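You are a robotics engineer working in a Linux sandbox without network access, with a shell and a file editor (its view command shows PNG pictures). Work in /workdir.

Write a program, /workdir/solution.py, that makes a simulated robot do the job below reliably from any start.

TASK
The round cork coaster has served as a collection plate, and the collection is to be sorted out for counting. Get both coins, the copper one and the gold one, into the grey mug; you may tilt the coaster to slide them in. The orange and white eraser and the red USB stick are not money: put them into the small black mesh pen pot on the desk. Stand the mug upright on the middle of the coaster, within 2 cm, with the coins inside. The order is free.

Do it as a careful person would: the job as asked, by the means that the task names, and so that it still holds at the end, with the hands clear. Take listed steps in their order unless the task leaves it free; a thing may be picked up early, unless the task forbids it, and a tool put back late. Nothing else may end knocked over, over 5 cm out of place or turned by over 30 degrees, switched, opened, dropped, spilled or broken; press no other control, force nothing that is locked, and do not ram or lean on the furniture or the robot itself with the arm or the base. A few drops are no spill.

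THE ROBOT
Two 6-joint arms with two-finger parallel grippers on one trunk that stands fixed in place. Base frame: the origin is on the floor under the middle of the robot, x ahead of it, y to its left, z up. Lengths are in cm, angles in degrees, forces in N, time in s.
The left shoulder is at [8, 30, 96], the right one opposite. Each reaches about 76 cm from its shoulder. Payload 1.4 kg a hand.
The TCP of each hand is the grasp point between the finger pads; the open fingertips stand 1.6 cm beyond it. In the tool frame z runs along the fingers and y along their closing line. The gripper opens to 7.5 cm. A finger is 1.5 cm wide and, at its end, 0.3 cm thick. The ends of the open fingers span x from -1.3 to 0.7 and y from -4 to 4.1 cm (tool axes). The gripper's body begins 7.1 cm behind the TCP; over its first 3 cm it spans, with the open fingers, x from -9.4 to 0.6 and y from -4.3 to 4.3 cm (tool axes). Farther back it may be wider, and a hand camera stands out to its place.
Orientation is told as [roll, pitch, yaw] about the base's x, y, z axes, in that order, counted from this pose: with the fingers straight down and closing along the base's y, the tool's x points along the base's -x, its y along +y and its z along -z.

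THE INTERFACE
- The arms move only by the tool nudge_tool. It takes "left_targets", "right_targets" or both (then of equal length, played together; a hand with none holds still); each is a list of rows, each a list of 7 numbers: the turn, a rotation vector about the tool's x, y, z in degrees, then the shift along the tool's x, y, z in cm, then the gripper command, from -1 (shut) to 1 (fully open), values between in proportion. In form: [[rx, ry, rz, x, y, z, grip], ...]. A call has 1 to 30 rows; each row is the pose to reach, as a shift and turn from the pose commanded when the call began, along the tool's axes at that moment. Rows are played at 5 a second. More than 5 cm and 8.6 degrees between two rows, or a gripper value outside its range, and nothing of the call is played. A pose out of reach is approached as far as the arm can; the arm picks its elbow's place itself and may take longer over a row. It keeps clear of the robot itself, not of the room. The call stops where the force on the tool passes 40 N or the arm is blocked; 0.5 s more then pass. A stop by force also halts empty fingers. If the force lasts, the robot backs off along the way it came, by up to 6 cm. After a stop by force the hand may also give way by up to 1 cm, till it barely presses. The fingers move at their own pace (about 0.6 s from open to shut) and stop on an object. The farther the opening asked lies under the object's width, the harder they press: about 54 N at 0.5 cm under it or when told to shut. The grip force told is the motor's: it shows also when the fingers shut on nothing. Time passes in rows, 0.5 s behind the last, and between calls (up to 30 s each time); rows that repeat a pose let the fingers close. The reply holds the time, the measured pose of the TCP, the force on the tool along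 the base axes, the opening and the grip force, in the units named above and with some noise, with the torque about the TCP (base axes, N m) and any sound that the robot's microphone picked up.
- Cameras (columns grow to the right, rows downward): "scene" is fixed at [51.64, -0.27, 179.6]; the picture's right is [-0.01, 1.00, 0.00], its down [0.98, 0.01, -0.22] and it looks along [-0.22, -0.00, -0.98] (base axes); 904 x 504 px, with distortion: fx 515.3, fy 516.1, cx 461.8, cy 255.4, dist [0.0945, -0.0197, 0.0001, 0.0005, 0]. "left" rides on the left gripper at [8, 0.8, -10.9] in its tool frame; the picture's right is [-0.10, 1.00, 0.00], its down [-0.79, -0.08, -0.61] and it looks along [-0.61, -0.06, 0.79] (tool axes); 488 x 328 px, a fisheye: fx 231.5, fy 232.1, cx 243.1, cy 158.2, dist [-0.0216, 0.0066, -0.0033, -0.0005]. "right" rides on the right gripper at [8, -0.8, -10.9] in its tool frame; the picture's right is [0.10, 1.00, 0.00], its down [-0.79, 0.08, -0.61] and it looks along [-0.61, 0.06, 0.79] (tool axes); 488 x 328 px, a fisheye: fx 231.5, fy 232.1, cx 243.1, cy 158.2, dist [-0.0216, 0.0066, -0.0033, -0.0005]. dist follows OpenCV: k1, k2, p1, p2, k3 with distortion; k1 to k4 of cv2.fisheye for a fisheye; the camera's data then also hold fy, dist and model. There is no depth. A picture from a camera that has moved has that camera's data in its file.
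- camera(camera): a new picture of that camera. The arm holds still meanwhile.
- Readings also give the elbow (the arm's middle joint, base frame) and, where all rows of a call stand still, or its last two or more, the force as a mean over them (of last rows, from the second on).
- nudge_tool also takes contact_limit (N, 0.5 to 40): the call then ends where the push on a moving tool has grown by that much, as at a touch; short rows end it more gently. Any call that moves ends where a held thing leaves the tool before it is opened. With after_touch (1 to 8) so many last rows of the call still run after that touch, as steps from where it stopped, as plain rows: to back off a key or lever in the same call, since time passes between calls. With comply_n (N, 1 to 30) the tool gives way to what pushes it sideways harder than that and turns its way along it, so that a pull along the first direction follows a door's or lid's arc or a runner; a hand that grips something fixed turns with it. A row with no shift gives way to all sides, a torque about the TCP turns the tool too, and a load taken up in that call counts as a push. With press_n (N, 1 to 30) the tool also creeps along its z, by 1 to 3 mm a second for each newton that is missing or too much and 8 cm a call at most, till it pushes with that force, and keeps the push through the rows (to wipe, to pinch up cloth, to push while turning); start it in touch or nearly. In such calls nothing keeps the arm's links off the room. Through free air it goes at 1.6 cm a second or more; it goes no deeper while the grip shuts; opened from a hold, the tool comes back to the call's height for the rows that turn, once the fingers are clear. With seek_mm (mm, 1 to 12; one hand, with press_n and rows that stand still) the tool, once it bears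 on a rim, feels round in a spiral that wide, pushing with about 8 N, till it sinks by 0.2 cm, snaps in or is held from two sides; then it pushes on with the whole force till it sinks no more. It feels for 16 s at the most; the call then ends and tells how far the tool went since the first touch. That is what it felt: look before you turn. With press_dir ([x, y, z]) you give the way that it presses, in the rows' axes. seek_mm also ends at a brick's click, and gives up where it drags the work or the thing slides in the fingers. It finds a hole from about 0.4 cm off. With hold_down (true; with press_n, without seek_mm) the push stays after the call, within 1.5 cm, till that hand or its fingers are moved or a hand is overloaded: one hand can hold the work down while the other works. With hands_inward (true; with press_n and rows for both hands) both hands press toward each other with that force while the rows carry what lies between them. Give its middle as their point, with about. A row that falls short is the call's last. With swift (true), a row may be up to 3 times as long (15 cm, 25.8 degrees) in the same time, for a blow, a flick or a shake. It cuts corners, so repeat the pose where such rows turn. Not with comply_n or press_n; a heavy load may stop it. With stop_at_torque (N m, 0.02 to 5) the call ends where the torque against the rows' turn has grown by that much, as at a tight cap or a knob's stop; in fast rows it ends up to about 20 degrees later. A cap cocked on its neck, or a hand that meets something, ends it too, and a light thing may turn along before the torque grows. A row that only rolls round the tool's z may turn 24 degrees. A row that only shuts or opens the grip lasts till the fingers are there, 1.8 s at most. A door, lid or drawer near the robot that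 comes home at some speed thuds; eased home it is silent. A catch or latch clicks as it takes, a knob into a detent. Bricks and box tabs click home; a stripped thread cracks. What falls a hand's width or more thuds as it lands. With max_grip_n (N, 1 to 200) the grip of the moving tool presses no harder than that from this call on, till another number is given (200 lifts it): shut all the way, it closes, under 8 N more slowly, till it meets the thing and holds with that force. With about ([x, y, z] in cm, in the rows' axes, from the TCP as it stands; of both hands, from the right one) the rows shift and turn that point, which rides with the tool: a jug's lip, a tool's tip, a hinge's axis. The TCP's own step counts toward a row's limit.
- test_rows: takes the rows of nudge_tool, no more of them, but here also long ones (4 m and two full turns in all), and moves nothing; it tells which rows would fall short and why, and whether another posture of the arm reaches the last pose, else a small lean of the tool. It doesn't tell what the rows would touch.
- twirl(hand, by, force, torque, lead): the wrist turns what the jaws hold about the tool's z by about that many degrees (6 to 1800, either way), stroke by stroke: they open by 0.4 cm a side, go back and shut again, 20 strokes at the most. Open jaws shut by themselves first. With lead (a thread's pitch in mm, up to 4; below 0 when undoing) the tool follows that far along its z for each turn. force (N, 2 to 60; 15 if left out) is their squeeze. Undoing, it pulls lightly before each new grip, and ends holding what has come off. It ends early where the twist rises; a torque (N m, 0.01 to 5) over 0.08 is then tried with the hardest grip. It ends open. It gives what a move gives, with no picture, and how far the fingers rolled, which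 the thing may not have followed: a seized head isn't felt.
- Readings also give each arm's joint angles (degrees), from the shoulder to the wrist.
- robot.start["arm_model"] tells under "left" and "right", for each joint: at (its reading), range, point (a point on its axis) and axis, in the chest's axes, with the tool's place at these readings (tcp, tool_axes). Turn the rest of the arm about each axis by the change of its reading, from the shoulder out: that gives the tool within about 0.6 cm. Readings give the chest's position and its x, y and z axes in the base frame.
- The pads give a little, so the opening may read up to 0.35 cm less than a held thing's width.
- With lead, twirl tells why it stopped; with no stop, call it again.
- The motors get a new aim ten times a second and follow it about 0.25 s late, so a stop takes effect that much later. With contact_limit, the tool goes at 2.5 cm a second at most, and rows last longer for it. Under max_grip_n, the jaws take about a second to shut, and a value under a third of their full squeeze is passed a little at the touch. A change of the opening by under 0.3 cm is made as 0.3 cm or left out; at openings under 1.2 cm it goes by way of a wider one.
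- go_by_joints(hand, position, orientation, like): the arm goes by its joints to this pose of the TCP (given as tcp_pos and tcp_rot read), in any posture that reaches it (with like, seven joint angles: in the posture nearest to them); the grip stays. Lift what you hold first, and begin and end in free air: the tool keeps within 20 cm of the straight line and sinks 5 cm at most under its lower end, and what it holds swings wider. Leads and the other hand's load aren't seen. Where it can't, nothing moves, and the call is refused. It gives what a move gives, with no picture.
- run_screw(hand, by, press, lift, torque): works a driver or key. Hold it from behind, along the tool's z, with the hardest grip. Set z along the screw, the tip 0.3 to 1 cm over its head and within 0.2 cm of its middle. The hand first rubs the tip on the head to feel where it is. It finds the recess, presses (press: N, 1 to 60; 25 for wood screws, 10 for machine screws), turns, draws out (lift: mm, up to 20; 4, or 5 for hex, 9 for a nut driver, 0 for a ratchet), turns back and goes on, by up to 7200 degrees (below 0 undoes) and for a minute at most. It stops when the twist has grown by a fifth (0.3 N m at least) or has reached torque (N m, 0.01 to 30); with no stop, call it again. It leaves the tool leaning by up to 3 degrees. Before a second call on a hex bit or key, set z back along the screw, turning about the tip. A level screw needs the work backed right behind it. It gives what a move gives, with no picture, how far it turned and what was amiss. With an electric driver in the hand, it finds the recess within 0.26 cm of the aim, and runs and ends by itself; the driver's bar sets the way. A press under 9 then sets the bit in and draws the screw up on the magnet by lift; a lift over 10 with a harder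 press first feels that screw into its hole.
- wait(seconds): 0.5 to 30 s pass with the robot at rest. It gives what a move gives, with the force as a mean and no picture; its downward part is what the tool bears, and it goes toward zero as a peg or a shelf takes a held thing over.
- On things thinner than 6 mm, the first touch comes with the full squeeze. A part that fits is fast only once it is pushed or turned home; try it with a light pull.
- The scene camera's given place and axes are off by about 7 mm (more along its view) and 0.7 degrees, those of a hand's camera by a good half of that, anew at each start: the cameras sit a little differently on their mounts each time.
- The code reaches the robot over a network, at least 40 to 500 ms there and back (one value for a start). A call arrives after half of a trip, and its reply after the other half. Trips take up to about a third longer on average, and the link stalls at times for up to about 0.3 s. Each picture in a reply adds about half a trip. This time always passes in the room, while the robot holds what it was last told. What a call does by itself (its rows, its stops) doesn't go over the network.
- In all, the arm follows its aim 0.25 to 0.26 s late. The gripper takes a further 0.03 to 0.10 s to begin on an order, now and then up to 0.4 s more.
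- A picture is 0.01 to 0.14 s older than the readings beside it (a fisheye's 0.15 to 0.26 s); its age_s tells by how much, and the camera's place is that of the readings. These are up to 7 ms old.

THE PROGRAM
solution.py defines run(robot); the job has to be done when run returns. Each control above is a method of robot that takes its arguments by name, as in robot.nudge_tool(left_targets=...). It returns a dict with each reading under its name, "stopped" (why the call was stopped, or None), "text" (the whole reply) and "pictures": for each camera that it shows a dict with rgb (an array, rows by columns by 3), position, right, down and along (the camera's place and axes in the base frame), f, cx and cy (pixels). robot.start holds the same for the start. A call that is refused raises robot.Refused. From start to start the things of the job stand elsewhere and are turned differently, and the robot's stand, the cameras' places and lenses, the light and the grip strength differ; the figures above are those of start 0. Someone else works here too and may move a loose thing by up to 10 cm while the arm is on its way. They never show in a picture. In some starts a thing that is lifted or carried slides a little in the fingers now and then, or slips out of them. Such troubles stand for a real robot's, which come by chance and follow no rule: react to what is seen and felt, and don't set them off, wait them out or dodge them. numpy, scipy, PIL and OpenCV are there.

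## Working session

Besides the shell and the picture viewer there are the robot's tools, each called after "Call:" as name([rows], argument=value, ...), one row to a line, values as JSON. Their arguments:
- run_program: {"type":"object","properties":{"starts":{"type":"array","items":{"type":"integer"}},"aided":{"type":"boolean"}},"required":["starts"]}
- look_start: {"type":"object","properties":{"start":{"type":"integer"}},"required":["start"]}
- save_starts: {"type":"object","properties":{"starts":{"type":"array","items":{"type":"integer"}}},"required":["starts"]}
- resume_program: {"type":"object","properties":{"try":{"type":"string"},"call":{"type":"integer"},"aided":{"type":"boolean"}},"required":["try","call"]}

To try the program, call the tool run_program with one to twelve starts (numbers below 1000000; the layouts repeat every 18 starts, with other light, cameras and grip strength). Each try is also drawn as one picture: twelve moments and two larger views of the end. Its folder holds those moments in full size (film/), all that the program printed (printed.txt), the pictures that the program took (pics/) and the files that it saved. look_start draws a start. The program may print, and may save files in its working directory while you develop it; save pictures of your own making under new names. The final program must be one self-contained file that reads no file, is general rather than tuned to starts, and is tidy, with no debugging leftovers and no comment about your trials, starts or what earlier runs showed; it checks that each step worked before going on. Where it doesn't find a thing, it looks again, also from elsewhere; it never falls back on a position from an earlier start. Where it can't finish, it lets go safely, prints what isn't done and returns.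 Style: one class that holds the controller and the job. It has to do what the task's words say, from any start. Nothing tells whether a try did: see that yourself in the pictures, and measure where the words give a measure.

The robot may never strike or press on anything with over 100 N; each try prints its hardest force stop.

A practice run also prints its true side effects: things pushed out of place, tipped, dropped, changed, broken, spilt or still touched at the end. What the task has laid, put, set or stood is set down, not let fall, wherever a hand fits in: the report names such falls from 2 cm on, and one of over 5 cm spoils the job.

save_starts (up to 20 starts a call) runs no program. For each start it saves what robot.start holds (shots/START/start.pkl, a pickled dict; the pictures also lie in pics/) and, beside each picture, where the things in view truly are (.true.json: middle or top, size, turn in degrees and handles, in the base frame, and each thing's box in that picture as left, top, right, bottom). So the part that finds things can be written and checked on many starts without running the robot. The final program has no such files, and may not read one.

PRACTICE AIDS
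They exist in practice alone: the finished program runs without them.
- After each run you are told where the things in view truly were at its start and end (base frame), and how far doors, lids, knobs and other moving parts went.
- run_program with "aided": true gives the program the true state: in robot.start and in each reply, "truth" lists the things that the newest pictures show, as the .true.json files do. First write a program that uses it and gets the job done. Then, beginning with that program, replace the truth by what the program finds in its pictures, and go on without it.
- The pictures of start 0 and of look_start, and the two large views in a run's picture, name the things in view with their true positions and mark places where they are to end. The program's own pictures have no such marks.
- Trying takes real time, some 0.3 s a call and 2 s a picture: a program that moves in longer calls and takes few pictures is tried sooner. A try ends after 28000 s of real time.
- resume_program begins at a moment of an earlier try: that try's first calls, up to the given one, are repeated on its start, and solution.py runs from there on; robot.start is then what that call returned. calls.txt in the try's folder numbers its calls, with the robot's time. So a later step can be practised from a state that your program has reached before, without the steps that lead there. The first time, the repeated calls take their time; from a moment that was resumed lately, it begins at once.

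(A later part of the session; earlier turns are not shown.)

Call:
run_program(starts=[81,85,87,88,89])

```text
start 81: the program ran to its end; ended at 699 s after 548 calls; force stops 0; side effects: none; picture: runs/025_start81/film.png
truly, at the start (base frame, cm): coin middle [22.0, -7.5, 75.7], turned -1.0 degrees; mug middle [35.4, -28.2, 79.7], turned -90.0 degrees; coin middle [26.0, -7.5, 75.7], turned -1.0 degrees; eraser middle [38.1, -58.9, 75.6], turned -88.0 degrees; pen pot middle [30.9, -50.2, 79.9], turned -92.0 degrees; red usb stick middle [21.5, -48.5, 75.4], turned 98.0 degrees; coaster top [24.0, -7.0, 75.6], turned -1.0 degrees; desk lamp middle [39.6, 39.2, 95.5], turned 85.0 degrees; pen middle [43.3, -25.0, 75.5], turned -88.0 degrees; earbud case lid middle [45.5, -40.0, 77.1], turned to -0.0 degrees (shut 0.0, open 105.0); long watch strap middle [47.7, -25.0, 75.2], turned to 0.8 degrees (shut -20.0, open 75.0); earbud case middle [45.5, -40.0, 75.8], turned -98.0 degrees; desk lamp switch middle [33.5, 44.0, 77.2], slid to -0.0 (shut 0.0, open 0.2); smart watch middle [47.5, -18.5, 75.5], turned 2.0 degrees; control key middle [55.9, -29.8, 77.6], slid to -0.0 (shut 0.0, open 0.4); system key middle [55.8, -32.1, 77.6], slid to -0.0 (shut 0.0, open 0.4)
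truly, at the end (base frame, cm): mug middle [22.3, -6.6, 80.3], turned -98.0 degrees; eraser middle [30.8, -49.7, 76.0], turned 86.0 degrees; pen pot middle [30.7, -49.9, 79.9], turned -93.0 degrees; red usb stick middle [29.3, -50.0, 76.8], turned -4.0 degrees; coaster top [23.3, -5.1, 75.6], turned -9.0 degrees; desk lamp middle [39.6, 39.2, 95.5], turned 85.0 degrees; pen middle [43.3, -25.0, 75.5], turned -88.0 degrees; earbud case lid middle [45.5, -40.0, 77.1], turned to -0.0 degrees (shut 0.0, open 105.0); long watch strap middle [47.7, -25.0, 75.2], turned to 0.8 degrees (shut -20.0, open 75.0); earbud case middle [45.5, -40.0, 75.8], turned -98.0 degrees; desk lamp switch middle [33.5, 44.0, 77.2], slid to -0.0 (shut 0.0, open 0.2); smart watch middle [47.5, -18.5, 75.5], turned 2.0 degrees; control key middle [55.9, -29.8, 77.6], slid to -0.0 (shut 0.0, open 0.4); system key middle [55.8, -32.1, 77.6], slid to -0.0 (shut 0.0, open 0.4); alt key middle [55.7, -34.5, 77.6], slid to -0.0 (shut 0.0, open 0.4); shift key middle [57.7, -30.8, 77.6], slid to -0.0 (shut 0.0, open 0.4)
truly, parts that move: earbud case lid turns from 0 (shut) to 105 (open) degrees: -0 at the start, -0 to -0 on the way, -0 at the end; long watch strap turns from -20 (shut) to 75 (open) degrees: 0.8 at the start, 0.8 to 0.8 on the way, 0.8 at the end; desk lamp switch slides from 0 (shut) to 2 (open) mm: -0 at the start, -0 to -0 on the way, -0 at the end; control key slides from 0 (shut) to 4 (open) mm: -0 at the start, -0 to -0 on the way, -0 at the end; system key slides from 0 (shut) to 4 (open) mm: -0 at the start, -0 to -0 on the way, -0 at the end; buckle watch strap turns from -20 (shut) to 75 (open) degrees: 0.9 at the start, 0.9 to 0.9 on the way, 0.9 at the end; phone charging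 disc turns from 0 (shut) to 73 (open) degrees: -0 at the start, -0 to -0 on the way, -0 at the end; second alt key slides from 0 (shut) to 4 (open) mm: -0 at the start, -0 to -0 on the way, -0 at the end
Setback: the coaster can't be seen.
The job is done.
calls 548, clock 699, cpu 45

start 85: the program ran to its end; ended at 318 s after 222 calls; force stops 0; side effects: none; picture: runs/025_start85/film.png
truly, at the start (base frame, cm): coin middle [27.7, 11.9, 75.7], turned -172.0 degrees; mug middle [36.9, -5.5, 79.7], turned -45.0 degrees; coin middle [23.8, 11.3, 75.7], turned -172.0 degrees; eraser middle [51.9, 0.6, 75.6], turned 110.0 degrees; pen pot middle [61.4, -12.7, 79.9], turned -133.0 degrees; red usb stick middle [45.9, -15.6, 75.4], turned 143.0 degrees; coaster top [25.8, 11.1, 75.6], turned -172.0 degrees; buckle watch strap middle [39.2, 27.7, 75.2], turned to 0.9 degrees (shut -20.0, open 75.0); smart watch middle [43.1, 24.0, 75.5], turned 47.0 degrees; blue phone middle [29.5, 37.3, 75.4], turned 56.0 degrees; long watch strap middle [47.9, 19.6, 75.2], turned to 0.8 degrees (shut -20.0, open 75.0); pen middle [44.8, 16.5, 75.5], turned -43.0 degrees; phone charging disc middle [56.0, 42.6, 88.1], turned to -0.0 degrees (shut 0.0, open 73.0); control key middle [57.0, 22.0, 77.6], slid to -0.0 (shut 0.0, open 0.4); shift key middle [59.1, 22.6, 77.6], slid to -0.0 (shut 0.0, open 0.4); caps lock key middle [60.1, 24.2, 77.7], slid to -0.0 (shut 0.0, open 0.4)
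truly, at the end (base frame, cm): coin middle [25.4, 11.8, 76.4], turned 162.0 degrees; mug middle [26.0, 10.1, 80.3], turned -70.0 degrees; coin middle [25.5, 11.4, 76.6], turned 178.0 degrees; eraser middle [61.3, -12.9, 76.0], turned -160.0 degrees; pen pot middle [61.3, -12.8, 79.9], turned -133.0 degrees; red usb stick middle [60.7, -13.5, 77.0], turned -48.0 degrees; coaster top [25.8, 11.0, 75.6], turned -172.0 degrees; buckle watch strap middle [39.2, 27.7, 75.2], turned to 0.9 degrees (shut -20.0, open 75.0); smart watch middle [43.1, 24.0, 75.5], turned 47.0 degrees; blue phone middle [29.5, 37.3, 75.4], turned 56.0 degrees; long watch strap middle [47.9, 19.6, 75.2], turned to 0.8 degrees (shut -20.0, open 75.0); pen middle [44.8, 16.5, 75.5], turned -43.0 degrees; phone charging disc middle [56.0, 42.6, 88.1], turned to -0.0 degrees (shut 0.0, open 73.0); control key middle [57.0, 22.0, 77.6], slid to -0.0 (shut 0.0, open 0.4); shift key middle [59.1, 22.6, 77.6], slid to -0.0 (shut 0.0, open 0.4); caps lock key middle [60.1, 24.2, 77.7], slid to -0.0 (shut 0.0, open 0.4)
truly, parts that move: buckle watch strap turns from -20 (shut) to 75 (open) degrees: 0.9 at the start, 0.9 to 0.9 on the way, 0.9 at the end; long watch strap turns from -20 (shut) to 75 (open) degrees: 0.8 at the start, 0.8 to 0.8 on the way, 0.8 at the end; phone charging disc turns from 0 (shut) to 73 (open) degrees: -0 at the start, -0 to -0 on the way, -0 at the end; control key slides from 0 (shut) to 4 (open) mm: -0 at the start, -0 to -0 on the way, -0 at the end; shift key slides from 0 (shut) to 4 (open) mm: -0 at the start, -0 to -0 on the way, -0 at the end; caps lock key slides from 0 (shut) to 4 (open) mm: -0 at the start, -0 to -0 on the way, -0 at the end; earbud case lid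 turns from 0 (shut) to 105 (open) degrees: -0 at the start, -0 to -0 on the way, -0 at the end; alt key slides from 0 (shut) to 4 (open) mm: -0 at the start, -0 to -0 on the way, -0 at the end
The job is done.
calls 222, clock 316, cpu 13

start 87: the program ran to its end; ended at 354 s after 229 calls; force stops 0; side effects: none; picture: runs/025_start87/film.png
truly, at the start (base frame, cm): coin middle [26.1, -2.0, 75.7], turned -50.0 degrees; mug middle [39.9, 0.5, 79.7], turned -45.0 degrees; coin middle [28.7, -5.0, 75.7], turned -50.0 degrees; eraser middle [52.0, -6.4, 75.6], turned -89.0 degrees; pen pot middle [53.2, -24.5, 79.9], turned 95.0 degrees; red usb stick middle [42.4, -19.1, 75.4], turned 143.0 degrees; coaster top [27.8, -3.2, 75.6], turned -50.0 degrees; buckle watch strap middle [35.7, 24.1, 75.2], turned to 0.9 degrees (shut -20.0, open 75.0); smart watch middle [39.6, 20.5, 75.5], turned 47.0 degrees; blue phone middle [26.0, 33.7, 75.4], turned 56.0 degrees; long watch strap middle [44.3, 16.1, 75.2], turned to 0.8 degrees (shut -20.0, open 75.0); control key middle [53.5, 18.5, 77.6], slid to -0.0 (shut 0.0, open 0.4); charging stand middle [55.3, 38.2, 81.7], turned -34.0 degrees; pen middle [41.2, 12.9, 75.5], turned -43.0 degrees; caps lock key middle [56.6, 20.7, 77.7], slid to -0.0 (shut 0.0, open 0.4); shift key middle [55.5, 19.1, 77.6], slid to -0.0 (shut 0.0, open 0.4)
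truly, at the end (base frame, cm): coin middle [28.0, -3.0, 76.6], turned -73.0 degrees; mug middle [28.8, -4.6, 80.3], turned -72.0 degrees; coin middle [28.2, -2.6, 76.4], turned -51.0 degrees; eraser middle [53.3, -24.5, 76.0], turned 58.0 degrees; pen pot middle [53.2, -24.6, 79.9], turned 95.0 degrees; red usb stick middle [52.7, -24.9, 77.0], turned -19.0 degrees; coaster top [28.1, -3.4, 75.6], turned -49.0 degrees; phone charging disc middle [52.4, 39.0, 88.1], turned to -0.0 degrees (shut 0.0, open 73.0); buckle watch strap middle [35.7, 24.1, 75.2], turned to 0.9 degrees (shut -20.0, open 75.0); smart watch middle [39.6, 20.5, 75.5], turned 47.0 degrees; blue phone middle [26.0, 33.7, 75.4], turned 56.0 degrees; long watch strap middle [44.3, 16.1, 75.2], turned to 0.8 degrees (shut -20.0, open 75.0); control key middle [53.5, 18.5, 77.6], slid to -0.0 (shut 0.0, open 0.4); charging stand middle [55.3, 38.2, 81.7], turned -34.0 degrees; pen middle [41.2, 12.9, 75.5], turned -43.0 degrees; shift key middle [55.5, 19.1, 77.6], slid to -0.0 (shut 0.0, open 0.4)
truly, parts that move: buckle watch strap turns from -20 (shut) to 75 (open) degrees: 0.9 at the start, 0.9 to 0.9 on the way, 0.9 at the end; long watch strap turns from -20 (shut) to 75 (open) degrees: 0.8 at the start, 0.8 to 0.8 on the way, 0.8 at the end; control key slides from 0 (shut) to 4 (open) mm: -0 at the start, -0 to -0 on the way, -0 at the end; caps lock key slides from 0 (shut) to 4 (open) mm: -0 at the start, -0 to -0 on the way, -0 at the end; shift key slides from 0 (shut) to 4 (open) mm: -0 at the start, -0 to -0 on the way, -0 at the end; phone charging disc turns from 0 (shut) to 73 (open) degrees: -0 at the start, -0 to -0 on the way, -0 at the end; tab key slides from 0 (shut) to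 4 (open) mm: -0 at the start, -0 to -0 on the way, -0 at the end; earbud case lid turns from 0 (shut) to 105 (open) degrees: -0 at the start, -0 to -0 on the way, -0 at the end
The job is done.
calls 229, clock 352, cpu 14

start 88: the program ran to its end; ended at 259 s after 211 calls; force stops 0; side effects: none; picture: runs/025_start88/film.png
truly, at the start (base frame, cm): coin middle [26.9, 8.5, 75.7], turned 106.0 degrees; mug middle [39.1, -3.6, 79.7], turned -45.0 degrees; coin middle [25.7, 12.3, 75.7], turned 106.0 degrees; eraser middle [54.3, -7.2, 75.6], turned -52.0 degrees; pen pot middle [57.3, -18.8, 79.9], turned -88.0 degrees; red usb stick middle [42.4, -19.1, 75.4], turned 143.0 degrees; coaster top [25.8, 10.3, 75.6], turned 106.0 degrees; buckle watch strap middle [35.7, 24.1, 75.2], turned to 0.9 degrees (shut -20.0, open 75.0); smart watch middle [39.6, 20.5, 75.5], turned 47.0 degrees; blue phone middle [26.0, 33.7, 75.4], turned 56.0 degrees; long watch strap middle [44.3, 16.1, 75.2], turned to 0.8 degrees (shut -20.0, open 75.0); control key middle [53.5, 18.5, 77.6], slid to -0.0 (shut 0.0, open 0.4); charging stand middle [55.3, 38.2, 81.7], turned -34.0 degrees; pen middle [41.2, 12.9, 75.5], turned -43.0 degrees; caps lock key middle [56.6, 20.7, 77.7], slid to -0.0 (shut 0.0, open 0.4); shift key middle [55.5, 19.1, 77.6], slid to -0.0 (shut 0.0, open 0.4)
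truly, at the end (base frame, cm): coin middle [24.5, 9.9, 76.6], turned 69.0 degrees; mug middle [26.1, 8.9, 80.3], turned -47.0 degrees; coin middle [24.7, 10.4, 76.4], turned 100.0 degrees; eraser middle [57.0, -18.6, 76.8], turned 72.0 degrees; pen pot middle [57.4, -18.6, 79.9], turned -87.0 degrees; red usb stick middle [57.3, -18.8, 75.8], turned 120.0 degrees; coaster top [25.6, 10.0, 75.6], turned 106.0 degrees; buckle watch strap middle [35.7, 24.1, 75.2], turned to 0.9 degrees (shut -20.0, open 75.0); phone charging disc middle [52.4, 39.0, 88.1], turned to -0.0 degrees (shut 0.0, open 73.0); smart watch middle [39.6, 20.5, 75.5], turned 47.0 degrees; blue phone middle [26.0, 33.7, 75.4], turned 56.0 degrees; long watch strap middle [44.3, 16.1, 75.2], turned to 0.8 degrees (shut -20.0, open 75.0); control key middle [53.5, 18.5, 77.6], slid to -0.0 (shut 0.0, open 0.4); charging stand middle [55.3, 38.2, 81.7], turned -34.0 degrees; pen middle [41.2, 12.9, 75.5], turned -43.0 degrees; shift key middle [55.5, 19.1, 77.6], slid to -0.0 (shut 0.0, open 0.4)
truly, parts that move: buckle watch strap turns from -20 (shut) to 75 (open) degrees: 0.9 at the start, 0.9 to 0.9 on the way, 0.9 at the end; long watch strap turns from -20 (shut) to 75 (open) degrees: 0.8 at the start, 0.8 to 0.8 on the way, 0.8 at the end; control key slides from 0 (shut) to 4 (open) mm: -0 at the start, -0 to -0 on the way, -0 at the end; caps lock key slides from 0 (shut) to 4 (open) mm: -0 at the start, -0 to -0 on the way, -0 at the end; shift key slides from 0 (shut) to 4 (open) mm: -0 at the start, -0 to -0 on the way, -0 at the end; earbud case lid turns from 0 (shut) to 105 (open) degrees: -0 at the start, -0 to -0 on the way, -0 at the end; phone charging disc turns from 0 (shut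) to 73 (open) degrees: -0 at the start, -0 to -0 on the way, -0 at the end; system key slides from 0 (shut) to 4 (open) mm: -0 at the start, -0 to -0 on the way, -0 at the end
The job is done.
calls 211, clock 258, cpu 14

start 89: the program ran to its end; ended at 285 s after 215 calls; force stops 0; side effects: none; picture: runs/025_start89/film.png
truly, at the start (base frame, cm): coin middle [33.3, 18.9, 75.7], turned -148.0 degrees; mug middle [40.2, -3.4, 79.7], turned -45.0 degrees; coin middle [29.9, 16.8, 75.7], turned -148.0 degrees; eraser middle [61.2, -6.7, 75.6], turned -45.0 degrees; pen pot middle [62.9, -21.8, 79.9], turned 176.0 degrees; red usb stick middle [49.4, -19.1, 75.4], turned 143.0 degrees; coaster top [31.8, 17.4, 75.6], turned -148.0 degrees; buckle watch strap middle [42.8, 24.1, 75.2], turned to 0.9 degrees (shut -20.0, open 75.0); blue phone middle [33.0, 33.7, 75.4], turned 56.0 degrees; smart watch middle [46.7, 20.5, 75.5], turned 47.0 degrees; coaster middle [31.8, 17.4, 75.3], turned -148.0 degrees; phone charging disc middle [59.5, 39.0, 88.1], turned to -0.0 degrees (shut 0.0, open 73.0); long watch strap middle [51.4, 16.1, 75.2], turned to 0.8 degrees (shut -20.0, open 75.0); pen middle [48.3, 12.9, 75.5], turned -43.0 degrees; control key middle [60.5, 18.5, 77.6], slid to -0.0 (shut 0.0, open 0.4); charging stand middle [62.4, 38.2, 81.7], turned -34.0 degrees
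truly, at the end (base frame, cm): coin middle [30.7, 17.5, 76.6], turned -76.0 degrees; mug middle [32.8, 16.3, 80.3], turned -47.0 degrees; coin middle [31.3, 18.0, 76.4], turned -144.0 degrees; eraser middle [62.6, -22.0, 76.0], turned 7.0 degrees; pen pot middle [62.9, -21.8, 79.9], turned 176.0 degrees; red usb stick middle [61.9, -20.1, 77.5], turned -172.0 degrees; coaster top [31.8, 17.1, 75.6], turned -148.0 degrees; buckle watch strap middle [42.8, 24.1, 75.2], turned to 0.9 degrees (shut -20.0, open 75.0); blue phone middle [33.0, 33.7, 75.4], turned 56.0 degrees; smart watch middle [46.7, 20.5, 75.5], turned 47.0 degrees; coaster middle [31.8, 17.1, 75.3], turned -148.0 degrees; phone charging disc middle [59.5, 39.0, 88.1], turned to -0.0 degrees (shut 0.0, open 73.0); long watch strap middle [51.4, 16.1, 75.2], turned to 0.8 degrees (shut -20.0, open 75.0); pen middle [48.3, 12.9, 75.5], turned -43.0 degrees; control key middle [60.5, 18.5, 77.6], slid to -0.0 (shut 0.0, open 0.4); charging stand middle [62.4, 38.2, 81.7], turned -34.0 degrees
truly, parts that move: buckle watch strap turns from -20 (shut) to 75 (open) degrees: 0.9 at the start, 0.9 to 0.9 on the way, 0.9 at the end; phone charging disc turns from 0 (shut) to 73 (open) degrees: -0 at the start, -0 to -0 on the way, -0 at the end; long watch strap turns from -20 (shut) to 75 (open) degrees: 0.8 at the start, 0.8 to 0.8 on the way, 0.8 at the end; control key slides from 0 (shut) to 4 (open) mm: -0 at the start, -0 to -0 on the way, -0 at the end; earbud case lid turns from 0 (shut) to 105 (open) degrees: -0 at the start, -0 to -0 on the way, -0 at the end; system key slides from 0 (shut) to 4 (open) mm: -0 at the start, -0 to -0 on the way, -0 at the end; shift key slides from 0 (shut) to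 4 (open) mm: -0 at the start, -0 to -0 on the way, -0 at the end; second alt key slides from 0 (shut) to 4 (open) mm: -0 at the start, -0 to -0 on the way, -0 at the end
The job is done.
calls 215, clock 284, cpu 14
```

```bash
cd /workdir && ./lg 025_start81 0 548 | cut -c1-150 | grep -v "park \|put_back\|touch_down\|press_down\|notice_moves\|<scene> coaster: NO\|<scene> coaster None: NO\|straddle\|spot_coins\|held_rim\|take_up\|eraser\|USB\|pen pot\|=> None" | head -130
```

```text
1 <scene> mug 12 True: [35.2,-26.8,84.5] 270.00 [(mug,0.9)]
1 <scene> coaster 12 True: NO  [(coaster,0.43)]
3 <scene> coaster 12 True: NO  [(coaster,0.42)]
5 <right> mug 4: [35.4,-18.6,84.4] 270.00 sh[0.0,0.0,-0.8] [(mug,0.69),(share,0.76,[-1.4,2.6,-0.8])]
5 <right> coaster 12 True: [23.9,-5.9,75.6]  sh[0.0,0.0,-0.5] [(coaster,0.96),(share,1.0,[-0.4,0.3,0.3])]
13 <right> coaster: [23.9,-5.9,75.6]  sh[0.3,-0.1,-0.4] [(coaster,0.96),(share,1.0,[0.0,-0.6,0.1])]
14 levelled [0.3,-0.1,-0.4] [-1.8,2.4,-0.0] [('[-0.2,0.3,0.1]','0.47'),('[-0.2,0.3,0.0]','0.44'),('[-0.2,0.3,0.1]','0.52')]
14 move_coin
17 <scene> mug 12 True: [34.6,-21.4,84.5] 270.00 [(mug,0.89)]
17 <scene> coaster 12 True: NO  [(coaster,0.09)]
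17 <scene> coaster None True: NO  [(coaster,0.45)]
19 <scene> coaster 12 True: NO  [(coaster,0.12)]
19 <scene> coaster None True: NO  [(coaster,0.45)]
21 <right> mug 4: [34.6,-21.4,84.5] 270.00 sh[-0.9,-2.8,-0.6] [(mug,0.96),(share,0.62,[0.2,1.0,-0.2])]
21 <right> coaster 12 True: [23.1,-8.6,75.6]  sh[-0.9,-2.8,-0.6] [(coaster,0.96),(share,1.0,[-0.1,-0.1,0.0])]
26 <right> coaster: [23.1,-8.6,75.6]  sh[-0.4,-2.8,-0.3] [(coaster,0.95),(share,1.0,[0.1,-0.5,0.3])]
27 pinch right [25.2,-8.8,75.7]
36 <right> coaster 6: [23.1,-8.6,75.6]  sh[-0.8,-2.8,-0.3] [(coaster,0.96),(share,0.84,[-0.5,0.0,0.1])]
41 grasp right coin (1.80,2.70) 200 <(72,3)> pressing=True
45 drop_into right mug 0.70
49 <right> mug: [34.6,-21.4,84.5] 270.00 sh[-0.5,-0.7,-0.8] [(mug,0.9),(share,0.84,[0.9,1.5,-0.7])]
53 <right> mug: [34.6,-21.4,84.5] 270.00 sh[-0.3,-0.6,-0.7] [(mug,0.99),(share,0.78,[1.0,0.5,0.1])]
61 move_coin
65 <scene> coaster 12 True: NO  [(coaster,0.09)]
65 <scene> coaster None True: NO  [(coaster,0.46)]
68 <scene> coaster 12 True: NO  [(coaster,0.11)]
68 <scene> coaster None True: NO  [(coaster,0.45)]
70 <right> mug 4: [34.6,-21.4,84.5] 270.00 sh[-0.9,-2.8,-0.6] [(mug,0.89),(share,0.54,[-1.0,-0.9,0.2])]
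70 <right> coaster 12 True: [23.0,-8.5,75.6]  sh[-0.9,-2.8,-0.7] [(coaster,0.96),(share,0.78,[-0.1,-0.2,-0.1])]
76 <right> coaster: [23.0,-8.5,75.6]  sh[-0.4,-2.9,-0.4] [(coaster,0.96),(share,1.0,[-0.0,-0.4,0.3])]
77 pinch right [21.2,-9.4,75.7]
87 <right> coaster 6: [23.0,-8.5,75.6]  sh[-0.7,-3.3,-0.3] [(coaster,0.95),(share,0.69,[-1.2,-0.4,0.1])]
93 grasp right coin (1.80,2.70) 200 <(72,3)> pressing=True
97 drop_into right mug 0.70
101 <right> mug: [34.6,-21.4,84.5] 270.00 sh[-0.8,-0.9,-0.8] [(mug,0.98),(share,0.93,[1.1,1.4,-0.5])]
105 <right> mug: [34.6,-21.4,84.5] 270.00 sh[-0.5,-0.7,-0.8] [(mug,1.07),(share,0.79,[0.9,0.5,0.0])]
112 move_coin
116 <scene> coaster 12 True: NO  [(coaster,0.08)]
116 <scene> coaster None True: NO  [(coaster,0.46)]
119 <scene> coaster 12 True: NO  [(coaster,0.12)]
119 <scene> coaster None True: NO  [(coaster,0.44)]
121 <right> mug 4: [34.6,-21.4,84.5] 270.00 sh[-0.9,-2.8,-0.6] [(mug,0.84),(share,0.49,[-0.7,-0.9,0.2])]
121 <right> coaster 12 True: [23.2,-8.6,75.6]  sh[-0.9,-2.8,-0.7] [(coaster,0.97),(share,0.68,[-0.0,-0.1,-0.1])]
123 coin_on_desk (<scene>) 12
123 stray_coins <scene> => ([57.5,-31.6,75.1],[47.7,-28.4,75.1])  [(peak,0.72,[57.5,-31.6]),(peak,0.61,[47.7,-28.4])]
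123 place_mug
124 <scene> coaster 12 True: NO  [(coaster,0.08)]
124 <scene> coaster None True: NO  [(coaster,0.46)]
126 <scene> coaster 12 True: NO  [(coaster,0.11)]
126 <scene> coaster None True: NO  [(coaster,0.45)]
128 <right> mug 4: [34.6,-21.4,84.5] 270.00 sh[-1.0,-2.8,-0.6] [(mug,0.87),(share,0.48,[-0.2,-0.2,0.0])]
128 <right> coaster 12 True: [23.2,-8.6,75.6]  sh[-1.0,-2.8,-0.6] [(coaster,0.96),(share,0.7,[0.0,-0.0,0.0])]
133 <right> mug: [34.6,-21.4,84.5] 270.00 sh[-0.2,-1.3,-0.9] [(mug,0.9),(share,0.86,[0.8,0.4,-0.3])]
139 grasp right mug (0.10,1.50) 200 <(72,3)>
144 carry right [22.6,-4.4,85.6] y2/l15/r-0
156 <right> coaster: [23.2,-8.6,75.6]  sh[-0.2,-3.2,-0.9] [(coaster,0.43),(share,0.26,[-0.0,-0.1,0.0])]
157 set_down right 3.00
162 place_mug
166 <scene> mug 12 True: [24.2,-7.2,85.1] 270.00 [(mug,0.86)]
166 <scene> coaster 12 True: NO  [(coaster,0.12)]
166 <scene> coaster None True: NO  [(coaster,0.44)]
169 <scene> coaster 12 True: NO  [(coaster,0.15)]
169 <scene> coaster None True: NO  [(coaster,0.4)]
171 <right> mug 4: [24.2,-7.2,85.1] 270.00 sh[0.1,-1.3,-0.9] [(mug,0.82),(share,0.88,[-0.0,0.4,-0.0])]
171 <right> coaster 12 True: NO  [(coaster,0.28)]
171 <right> coaster None True: NO  [(coaster,0.33)]
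174 <scene> coaster 12 True: NO  [(coaster,0.15)]
174 <scene> coaster None True: NO  [(coaster,0.4)]
176 <right> mug 4: NO  [(mug,0.0)]
176 <right> coaster 12 True: NO  [(coaster,0.03)]
176 <right> coaster None True: NO  [(coaster,0.36)]
179 <scene> coaster 12 True: NO  [(coaster,0.18)]
179 <scene> coaster None True: NO  [(coaster,0.4)]
181 <right> mug 4: [24.2,-7.2,85.1] 270.00 sh[2.1,1.5,-0.7] [(mug,0.7),(share,0.48,[1.2,-0.3,0.2])]
181 <right> coaster 12 True: NO  [(coaster,0.85),(share,0.0,[-0.0,-0.0,0.6])]
181 <right> coaster None True: NO  [(coaster,0.78),(share,0.0,[-0.0,0.0,0.6])]
183 <scene> coaster 12 True: NO  [(coaster,0.12)]
183 <scene> coaster None True: NO  [(coaster,0.41)]
185 <right> mug 4: NO  [(mug,0.0)]
185 <right> coaster 12 True: NO  [(coaster,0.04)]
185 <right> coaster None True: NO  [(coaster,0.39)]
189 <scene> coaster 12 True: NO  [(coaster,0.1)]
189 <scene> coaster None True: NO  [(coaster,0.49)]
191 <left> mug 4: [24.2,-7.2,85.1] 270.00 sh[-0.4,-0.8,-0.2] [(mug,0.69),(share,0.47,[-0.3,-0.1,-0.2])]
191 <left> coaster 12 True: NO  [(coaster,0.85),(share,0.0,[4.0,0.4,1.2])]
191 <left> coaster None True: NO  [(coaster,0.85),(share,0.0,[-3.3,-2.3,0.0])]
193 <scene> coaster 12 True: NO  [(coaster,0.1)]
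193 <scene> coaster None True: NO  [(coaster,0.45)]
195 <left> mug 4: NO  [(mug,0.0)]
195 <left> coaster 12 True: NO  [(coaster,0.05)]
195 <left> coaster None True: NO  [(coaster,0.22)]
197 !!! LookupError("the coaster can't be seen")
198 <scene> coaster 12 True: NO  [(coaster,0.1)]
246 <scene> coaster 12 True: NO  [(coaster,0.12)]
247 <scene> coaster 12 True: NO  [(coaster,0.11)]
293 <scene> coaster 12 True: NO  [(coaster,0.11)]
293 place_mug
294 <scene> coaster 12 True: NO  [(coaster,0.11)]
294 <scene> coaster None True: NO  [(coaster,0.48)]
297 <scene> coaster 12 True: NO  [(coaster,0.15)]
297 <scene> coaster None True: NO  [(coaster,0.4)]
299 <right> mug 4: [24.2,-7.2,85.1] 270.00 sh[0.2,-1.9,-0.8] [(mug,0.88),(share,0.88,[-0.9,0.3,-0.5])]
299 <right> coaster 12 True: NO  [(coaster,0.26)]
299 <right> coaster None True: NO  [(coaster,0.34)]
302 <scene> coaster 12 True: NO  [(coaster,0.13)]
302 <scene> coaster None True: NO  [(coaster,0.4)]
304 <right> mug 4: NO  [(mug,0.0)]
304 <right> coaster 12 True: NO  [(coaster,0.03)]
304 <right> coaster None True: NO  [(coaster,0.36)]
306 <scene> coaster 12 True: NO  [(coaster,0.16)]
306 <scene> coaster None True: NO  [(coaster,0.4)]
308 <right> mug 4: NO  [(mug,0.65),(share,0.34,[-0.9,0.2,-0.1])]
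308 <right> coaster 12 True: [22.4,-9.1,75.6]  sh[0.2,-1.9,-0.7] [(coaster,0.72),(share,0.34,[0.0,0.0,0.0])]
316 <left> mug: [24.2,-7.2,85.1] 270.00 sh[-0.0,-0.2,-0.5] [(mug,0.94),(share,0.9,[-0.1,0.9,-0.3])]
317 levelled [-0.0,-0.2,-0.5] [-0.4,0.8,0.0] [('[-0.6,-0.1,-0.4]','0.63'),('[-0.6,-0.0,-0.5]','0.61'),('[-0.6,-0.0,-0.5]','0.65')]
320 <left> mug: [24.2,-7.2,85.1] 270.00 sh[-0.3,-0.3,-0.4] [(mug,0.96),(share,0.84,[-0.4,0.4,0.1])]
325 grasp left mug (0.10,1.50) 200 <(72,3)>
331 carry left [22.0,-4.6,85.5] y-4/l15/r0
336 set_down left 3.00
341 place_mug
344 <scene> mug 12 True: NO  [(mug,0.46)]
344 <scene> mug None True: NO  [(mug,0.5)]
344 <scene> coaster 12 True: NO  [(coaster,0.12)]
344 <scene> coaster None True: NO  [(coaster,0.48)]
347 <scene> mug 12 True: NO  [(mug,0.36)]
347 <scene> mug None True: NO  [(mug,0.5)]
347 <scene> coaster 12 True: NO  [(coaster,0.14)]
347 <scene> coaster None True: NO  [(coaster,0.4)]
349 <right> mug 12 True: [22.1,-9.5,84.9] 270.00 sh[-0.2,-2.5,-0.5] [(mug,0.81),(share,0.64,[0.1,0.4,0.2])]
349 <right> coaster 12 True: NO  [(coaster,0.55),(share,0.0,[-0.0,0.0,0.6])]
```

```bash
cd /workdir; ls; wc -l src/*; cat src/a_head.py
```

```text
build.sh
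dev
lg
pics
runs
sheet
shots
solution.py
src
start0
  100 src/a_head.py
  370 src/b_vision.py
   99 src/c_arm.py
 1022 src/d_job.py
 1591 total
"""Sorts out the collection plate: coins into the mug, the mug onto the coaster,
the eraser and the USB stick into the pen pot.

The scene camera finds the things roughly. Before every touch the hand's own camera
finds them again, because the arms stand a little off their readings and things get moved.
Lengths are in cm; angles are in degrees unless they are joint angles.
"""
import cv2
import numpy as np
from scipy.optimize import least_squares
from scipy.spatial.transform import Rotation

HANDS = ("left", "right")
UP = np.array([0.0, 0.0, 1.0])

# The desk and the things on it.
DESK = 75.0
COASTER_RADIUS, COASTER_THICK = 5.0, 0.6
COIN_RADIUS, COIN_THICK = 1.2, 0.2
MUG_RADIUS, MUG_WALL, MUG_HEIGHT = 3.9, 0.4, 9.5
MUG_OUTLINE_SHIFT = 1.9  # the handle draws the middle of the mug's outline this far off its axis
POT_RADIUS, POT_HEIGHT = 4.0, 9.8
BARS = {  # whole length, length of the coloured part, width, height, hue of the coloured part
    "eraser": dict(length=6.2, coloured=4.0, width=2.2, height=1.2, hue=(14, 62), sleeve=True),
    "USB stick": dict(length=5.4, coloured=4.2, width=1.8, height=0.8, hue=(-25, 13), sleeve=False),
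}
THINGS = ("mug", "coaster", "pen pot", *BARS)
LEAST_SCORES = {  # the match that a round thing needs at its last place, near it, and anywhere else
    "coaster": (0.45, 0.45, 0.6), "mug": (0.6, 0.6, 0.75), "pen pot": (0.36, 0.46, 0.51)}

# The robot. Shapes of the hand are in tool axes, with y counted from the face of a finger.
FULL_OPEN, TIP = 7.5, 1.6
FINGER_FRONT = np.array([[0.55, 0.29, 1.6], [0.55, 0.45, 0.8], [0.55, 0.6, 0], [0.55, 0.77, -1],
                         [0.55, 1.18, -2], [0.55, 1.59, -3], [0.55, 2.02, -4], [0.55, 2.38, -5]])
FINGER_BACK = np.array([[-0.6, 0.03, 1.6], [-1.16, 0.05, 1], [-2.09, 0.08, 0], [-3.01, 0.13, -1],
                        [-3.93, 0.2, -2], [-4.85, 0.24, -3]])
PLATE_FRONT, PLATE_SIDE, PLATE_BOTTOM, PLATE_TOP = 16.3, 41.0, 85.0, 89.8
WORK_MIDDLE, WORK_REACH = np.array([42.0, -16.0, DESK]), 56
SHOULDERS, ARM_REACH = np.array([[8.0, 30.0], [8.0, -30.0]]), 70

# How things are handled.
TRAVEL_HEIGHT = 90.0
COIN_OPENING, RIM_OPENING, BAR_CLEARANCE = 3.7, 3.6, 1.4
RIM_GRIP_DEPTH = 2.4
MUG_LIFT = 2.0  # clears the coaster and flat clutter, and leaves a slipping mug little room to swing
LANDING_DRIFT = 0.3  # the soft wrist springs ahead as the mug's weight comes off it
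OUT_OF_THE_CORNER = np.array([2.0, 0, 0])
NEAR = 12  # a thing is first looked for within this distance of where it was last seen
COIN_IN_HAND = np.array([[-COIN_RADIUS, 0, TIP], [COIN_RADIUS, 0, TIP]])


# ------------------------------------------------------------------ geometry

def unit(degrees):
    """Level unit vectors with the given headings."""
    angle = np.radians(degrees)
    return np.stack([np.cos(angle), np.sin(angle), np.zeros_like(angle)], -1)


def heading(vector):
    return np.degrees(np.arctan2(vector[..., 1], vector[..., 0]))


def wrapped(degrees, period=360):
    return (degrees + period / 2) % period - period / 2


def at_height(xy, z):
    return np.array([xy[0], xy[1], z], float)


def apart(a, b):
    """Level distance between two places."""
    return float(np.hypot(a[0] - b[0], a[1] - b[1]))


def turn(vector):
    return Rotation.from_rotvec(vector, degrees=True).as_matrix()


def turn_vector(matrix):
    return Rotation.from_matrix(matrix).as_rotvec(degrees=True)


def tool_axes(yaw, lean=0.0, roll=0.0):
    """The tool's axes as columns. With a positive lean the fingers point ahead along the yaw."""
    angles = np.stack(np.broadcast_arrays(roll, -lean, yaw), -1)
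    return Rotation.from_euler("xyz", angles, degrees=True).as_matrix() @ np.diag([-1.0, 1, -1])


def along_line(corners, count):
    """Points spread over each piece of a polyline."""
    share = (np.arange(count) + 0.5) / count
    return (corners[:-1, None] + np.diff(corners, axis=0)[:, None] * share[:, None]).reshape(-1, 3)


def on_fingers(points, opening):
    """Points of one finger's shape, placed on both fingers."""
    return np.vstack([(points + [0, opening / 2, 0]) * [1, side, 1] for side in (-1, 1)])
```

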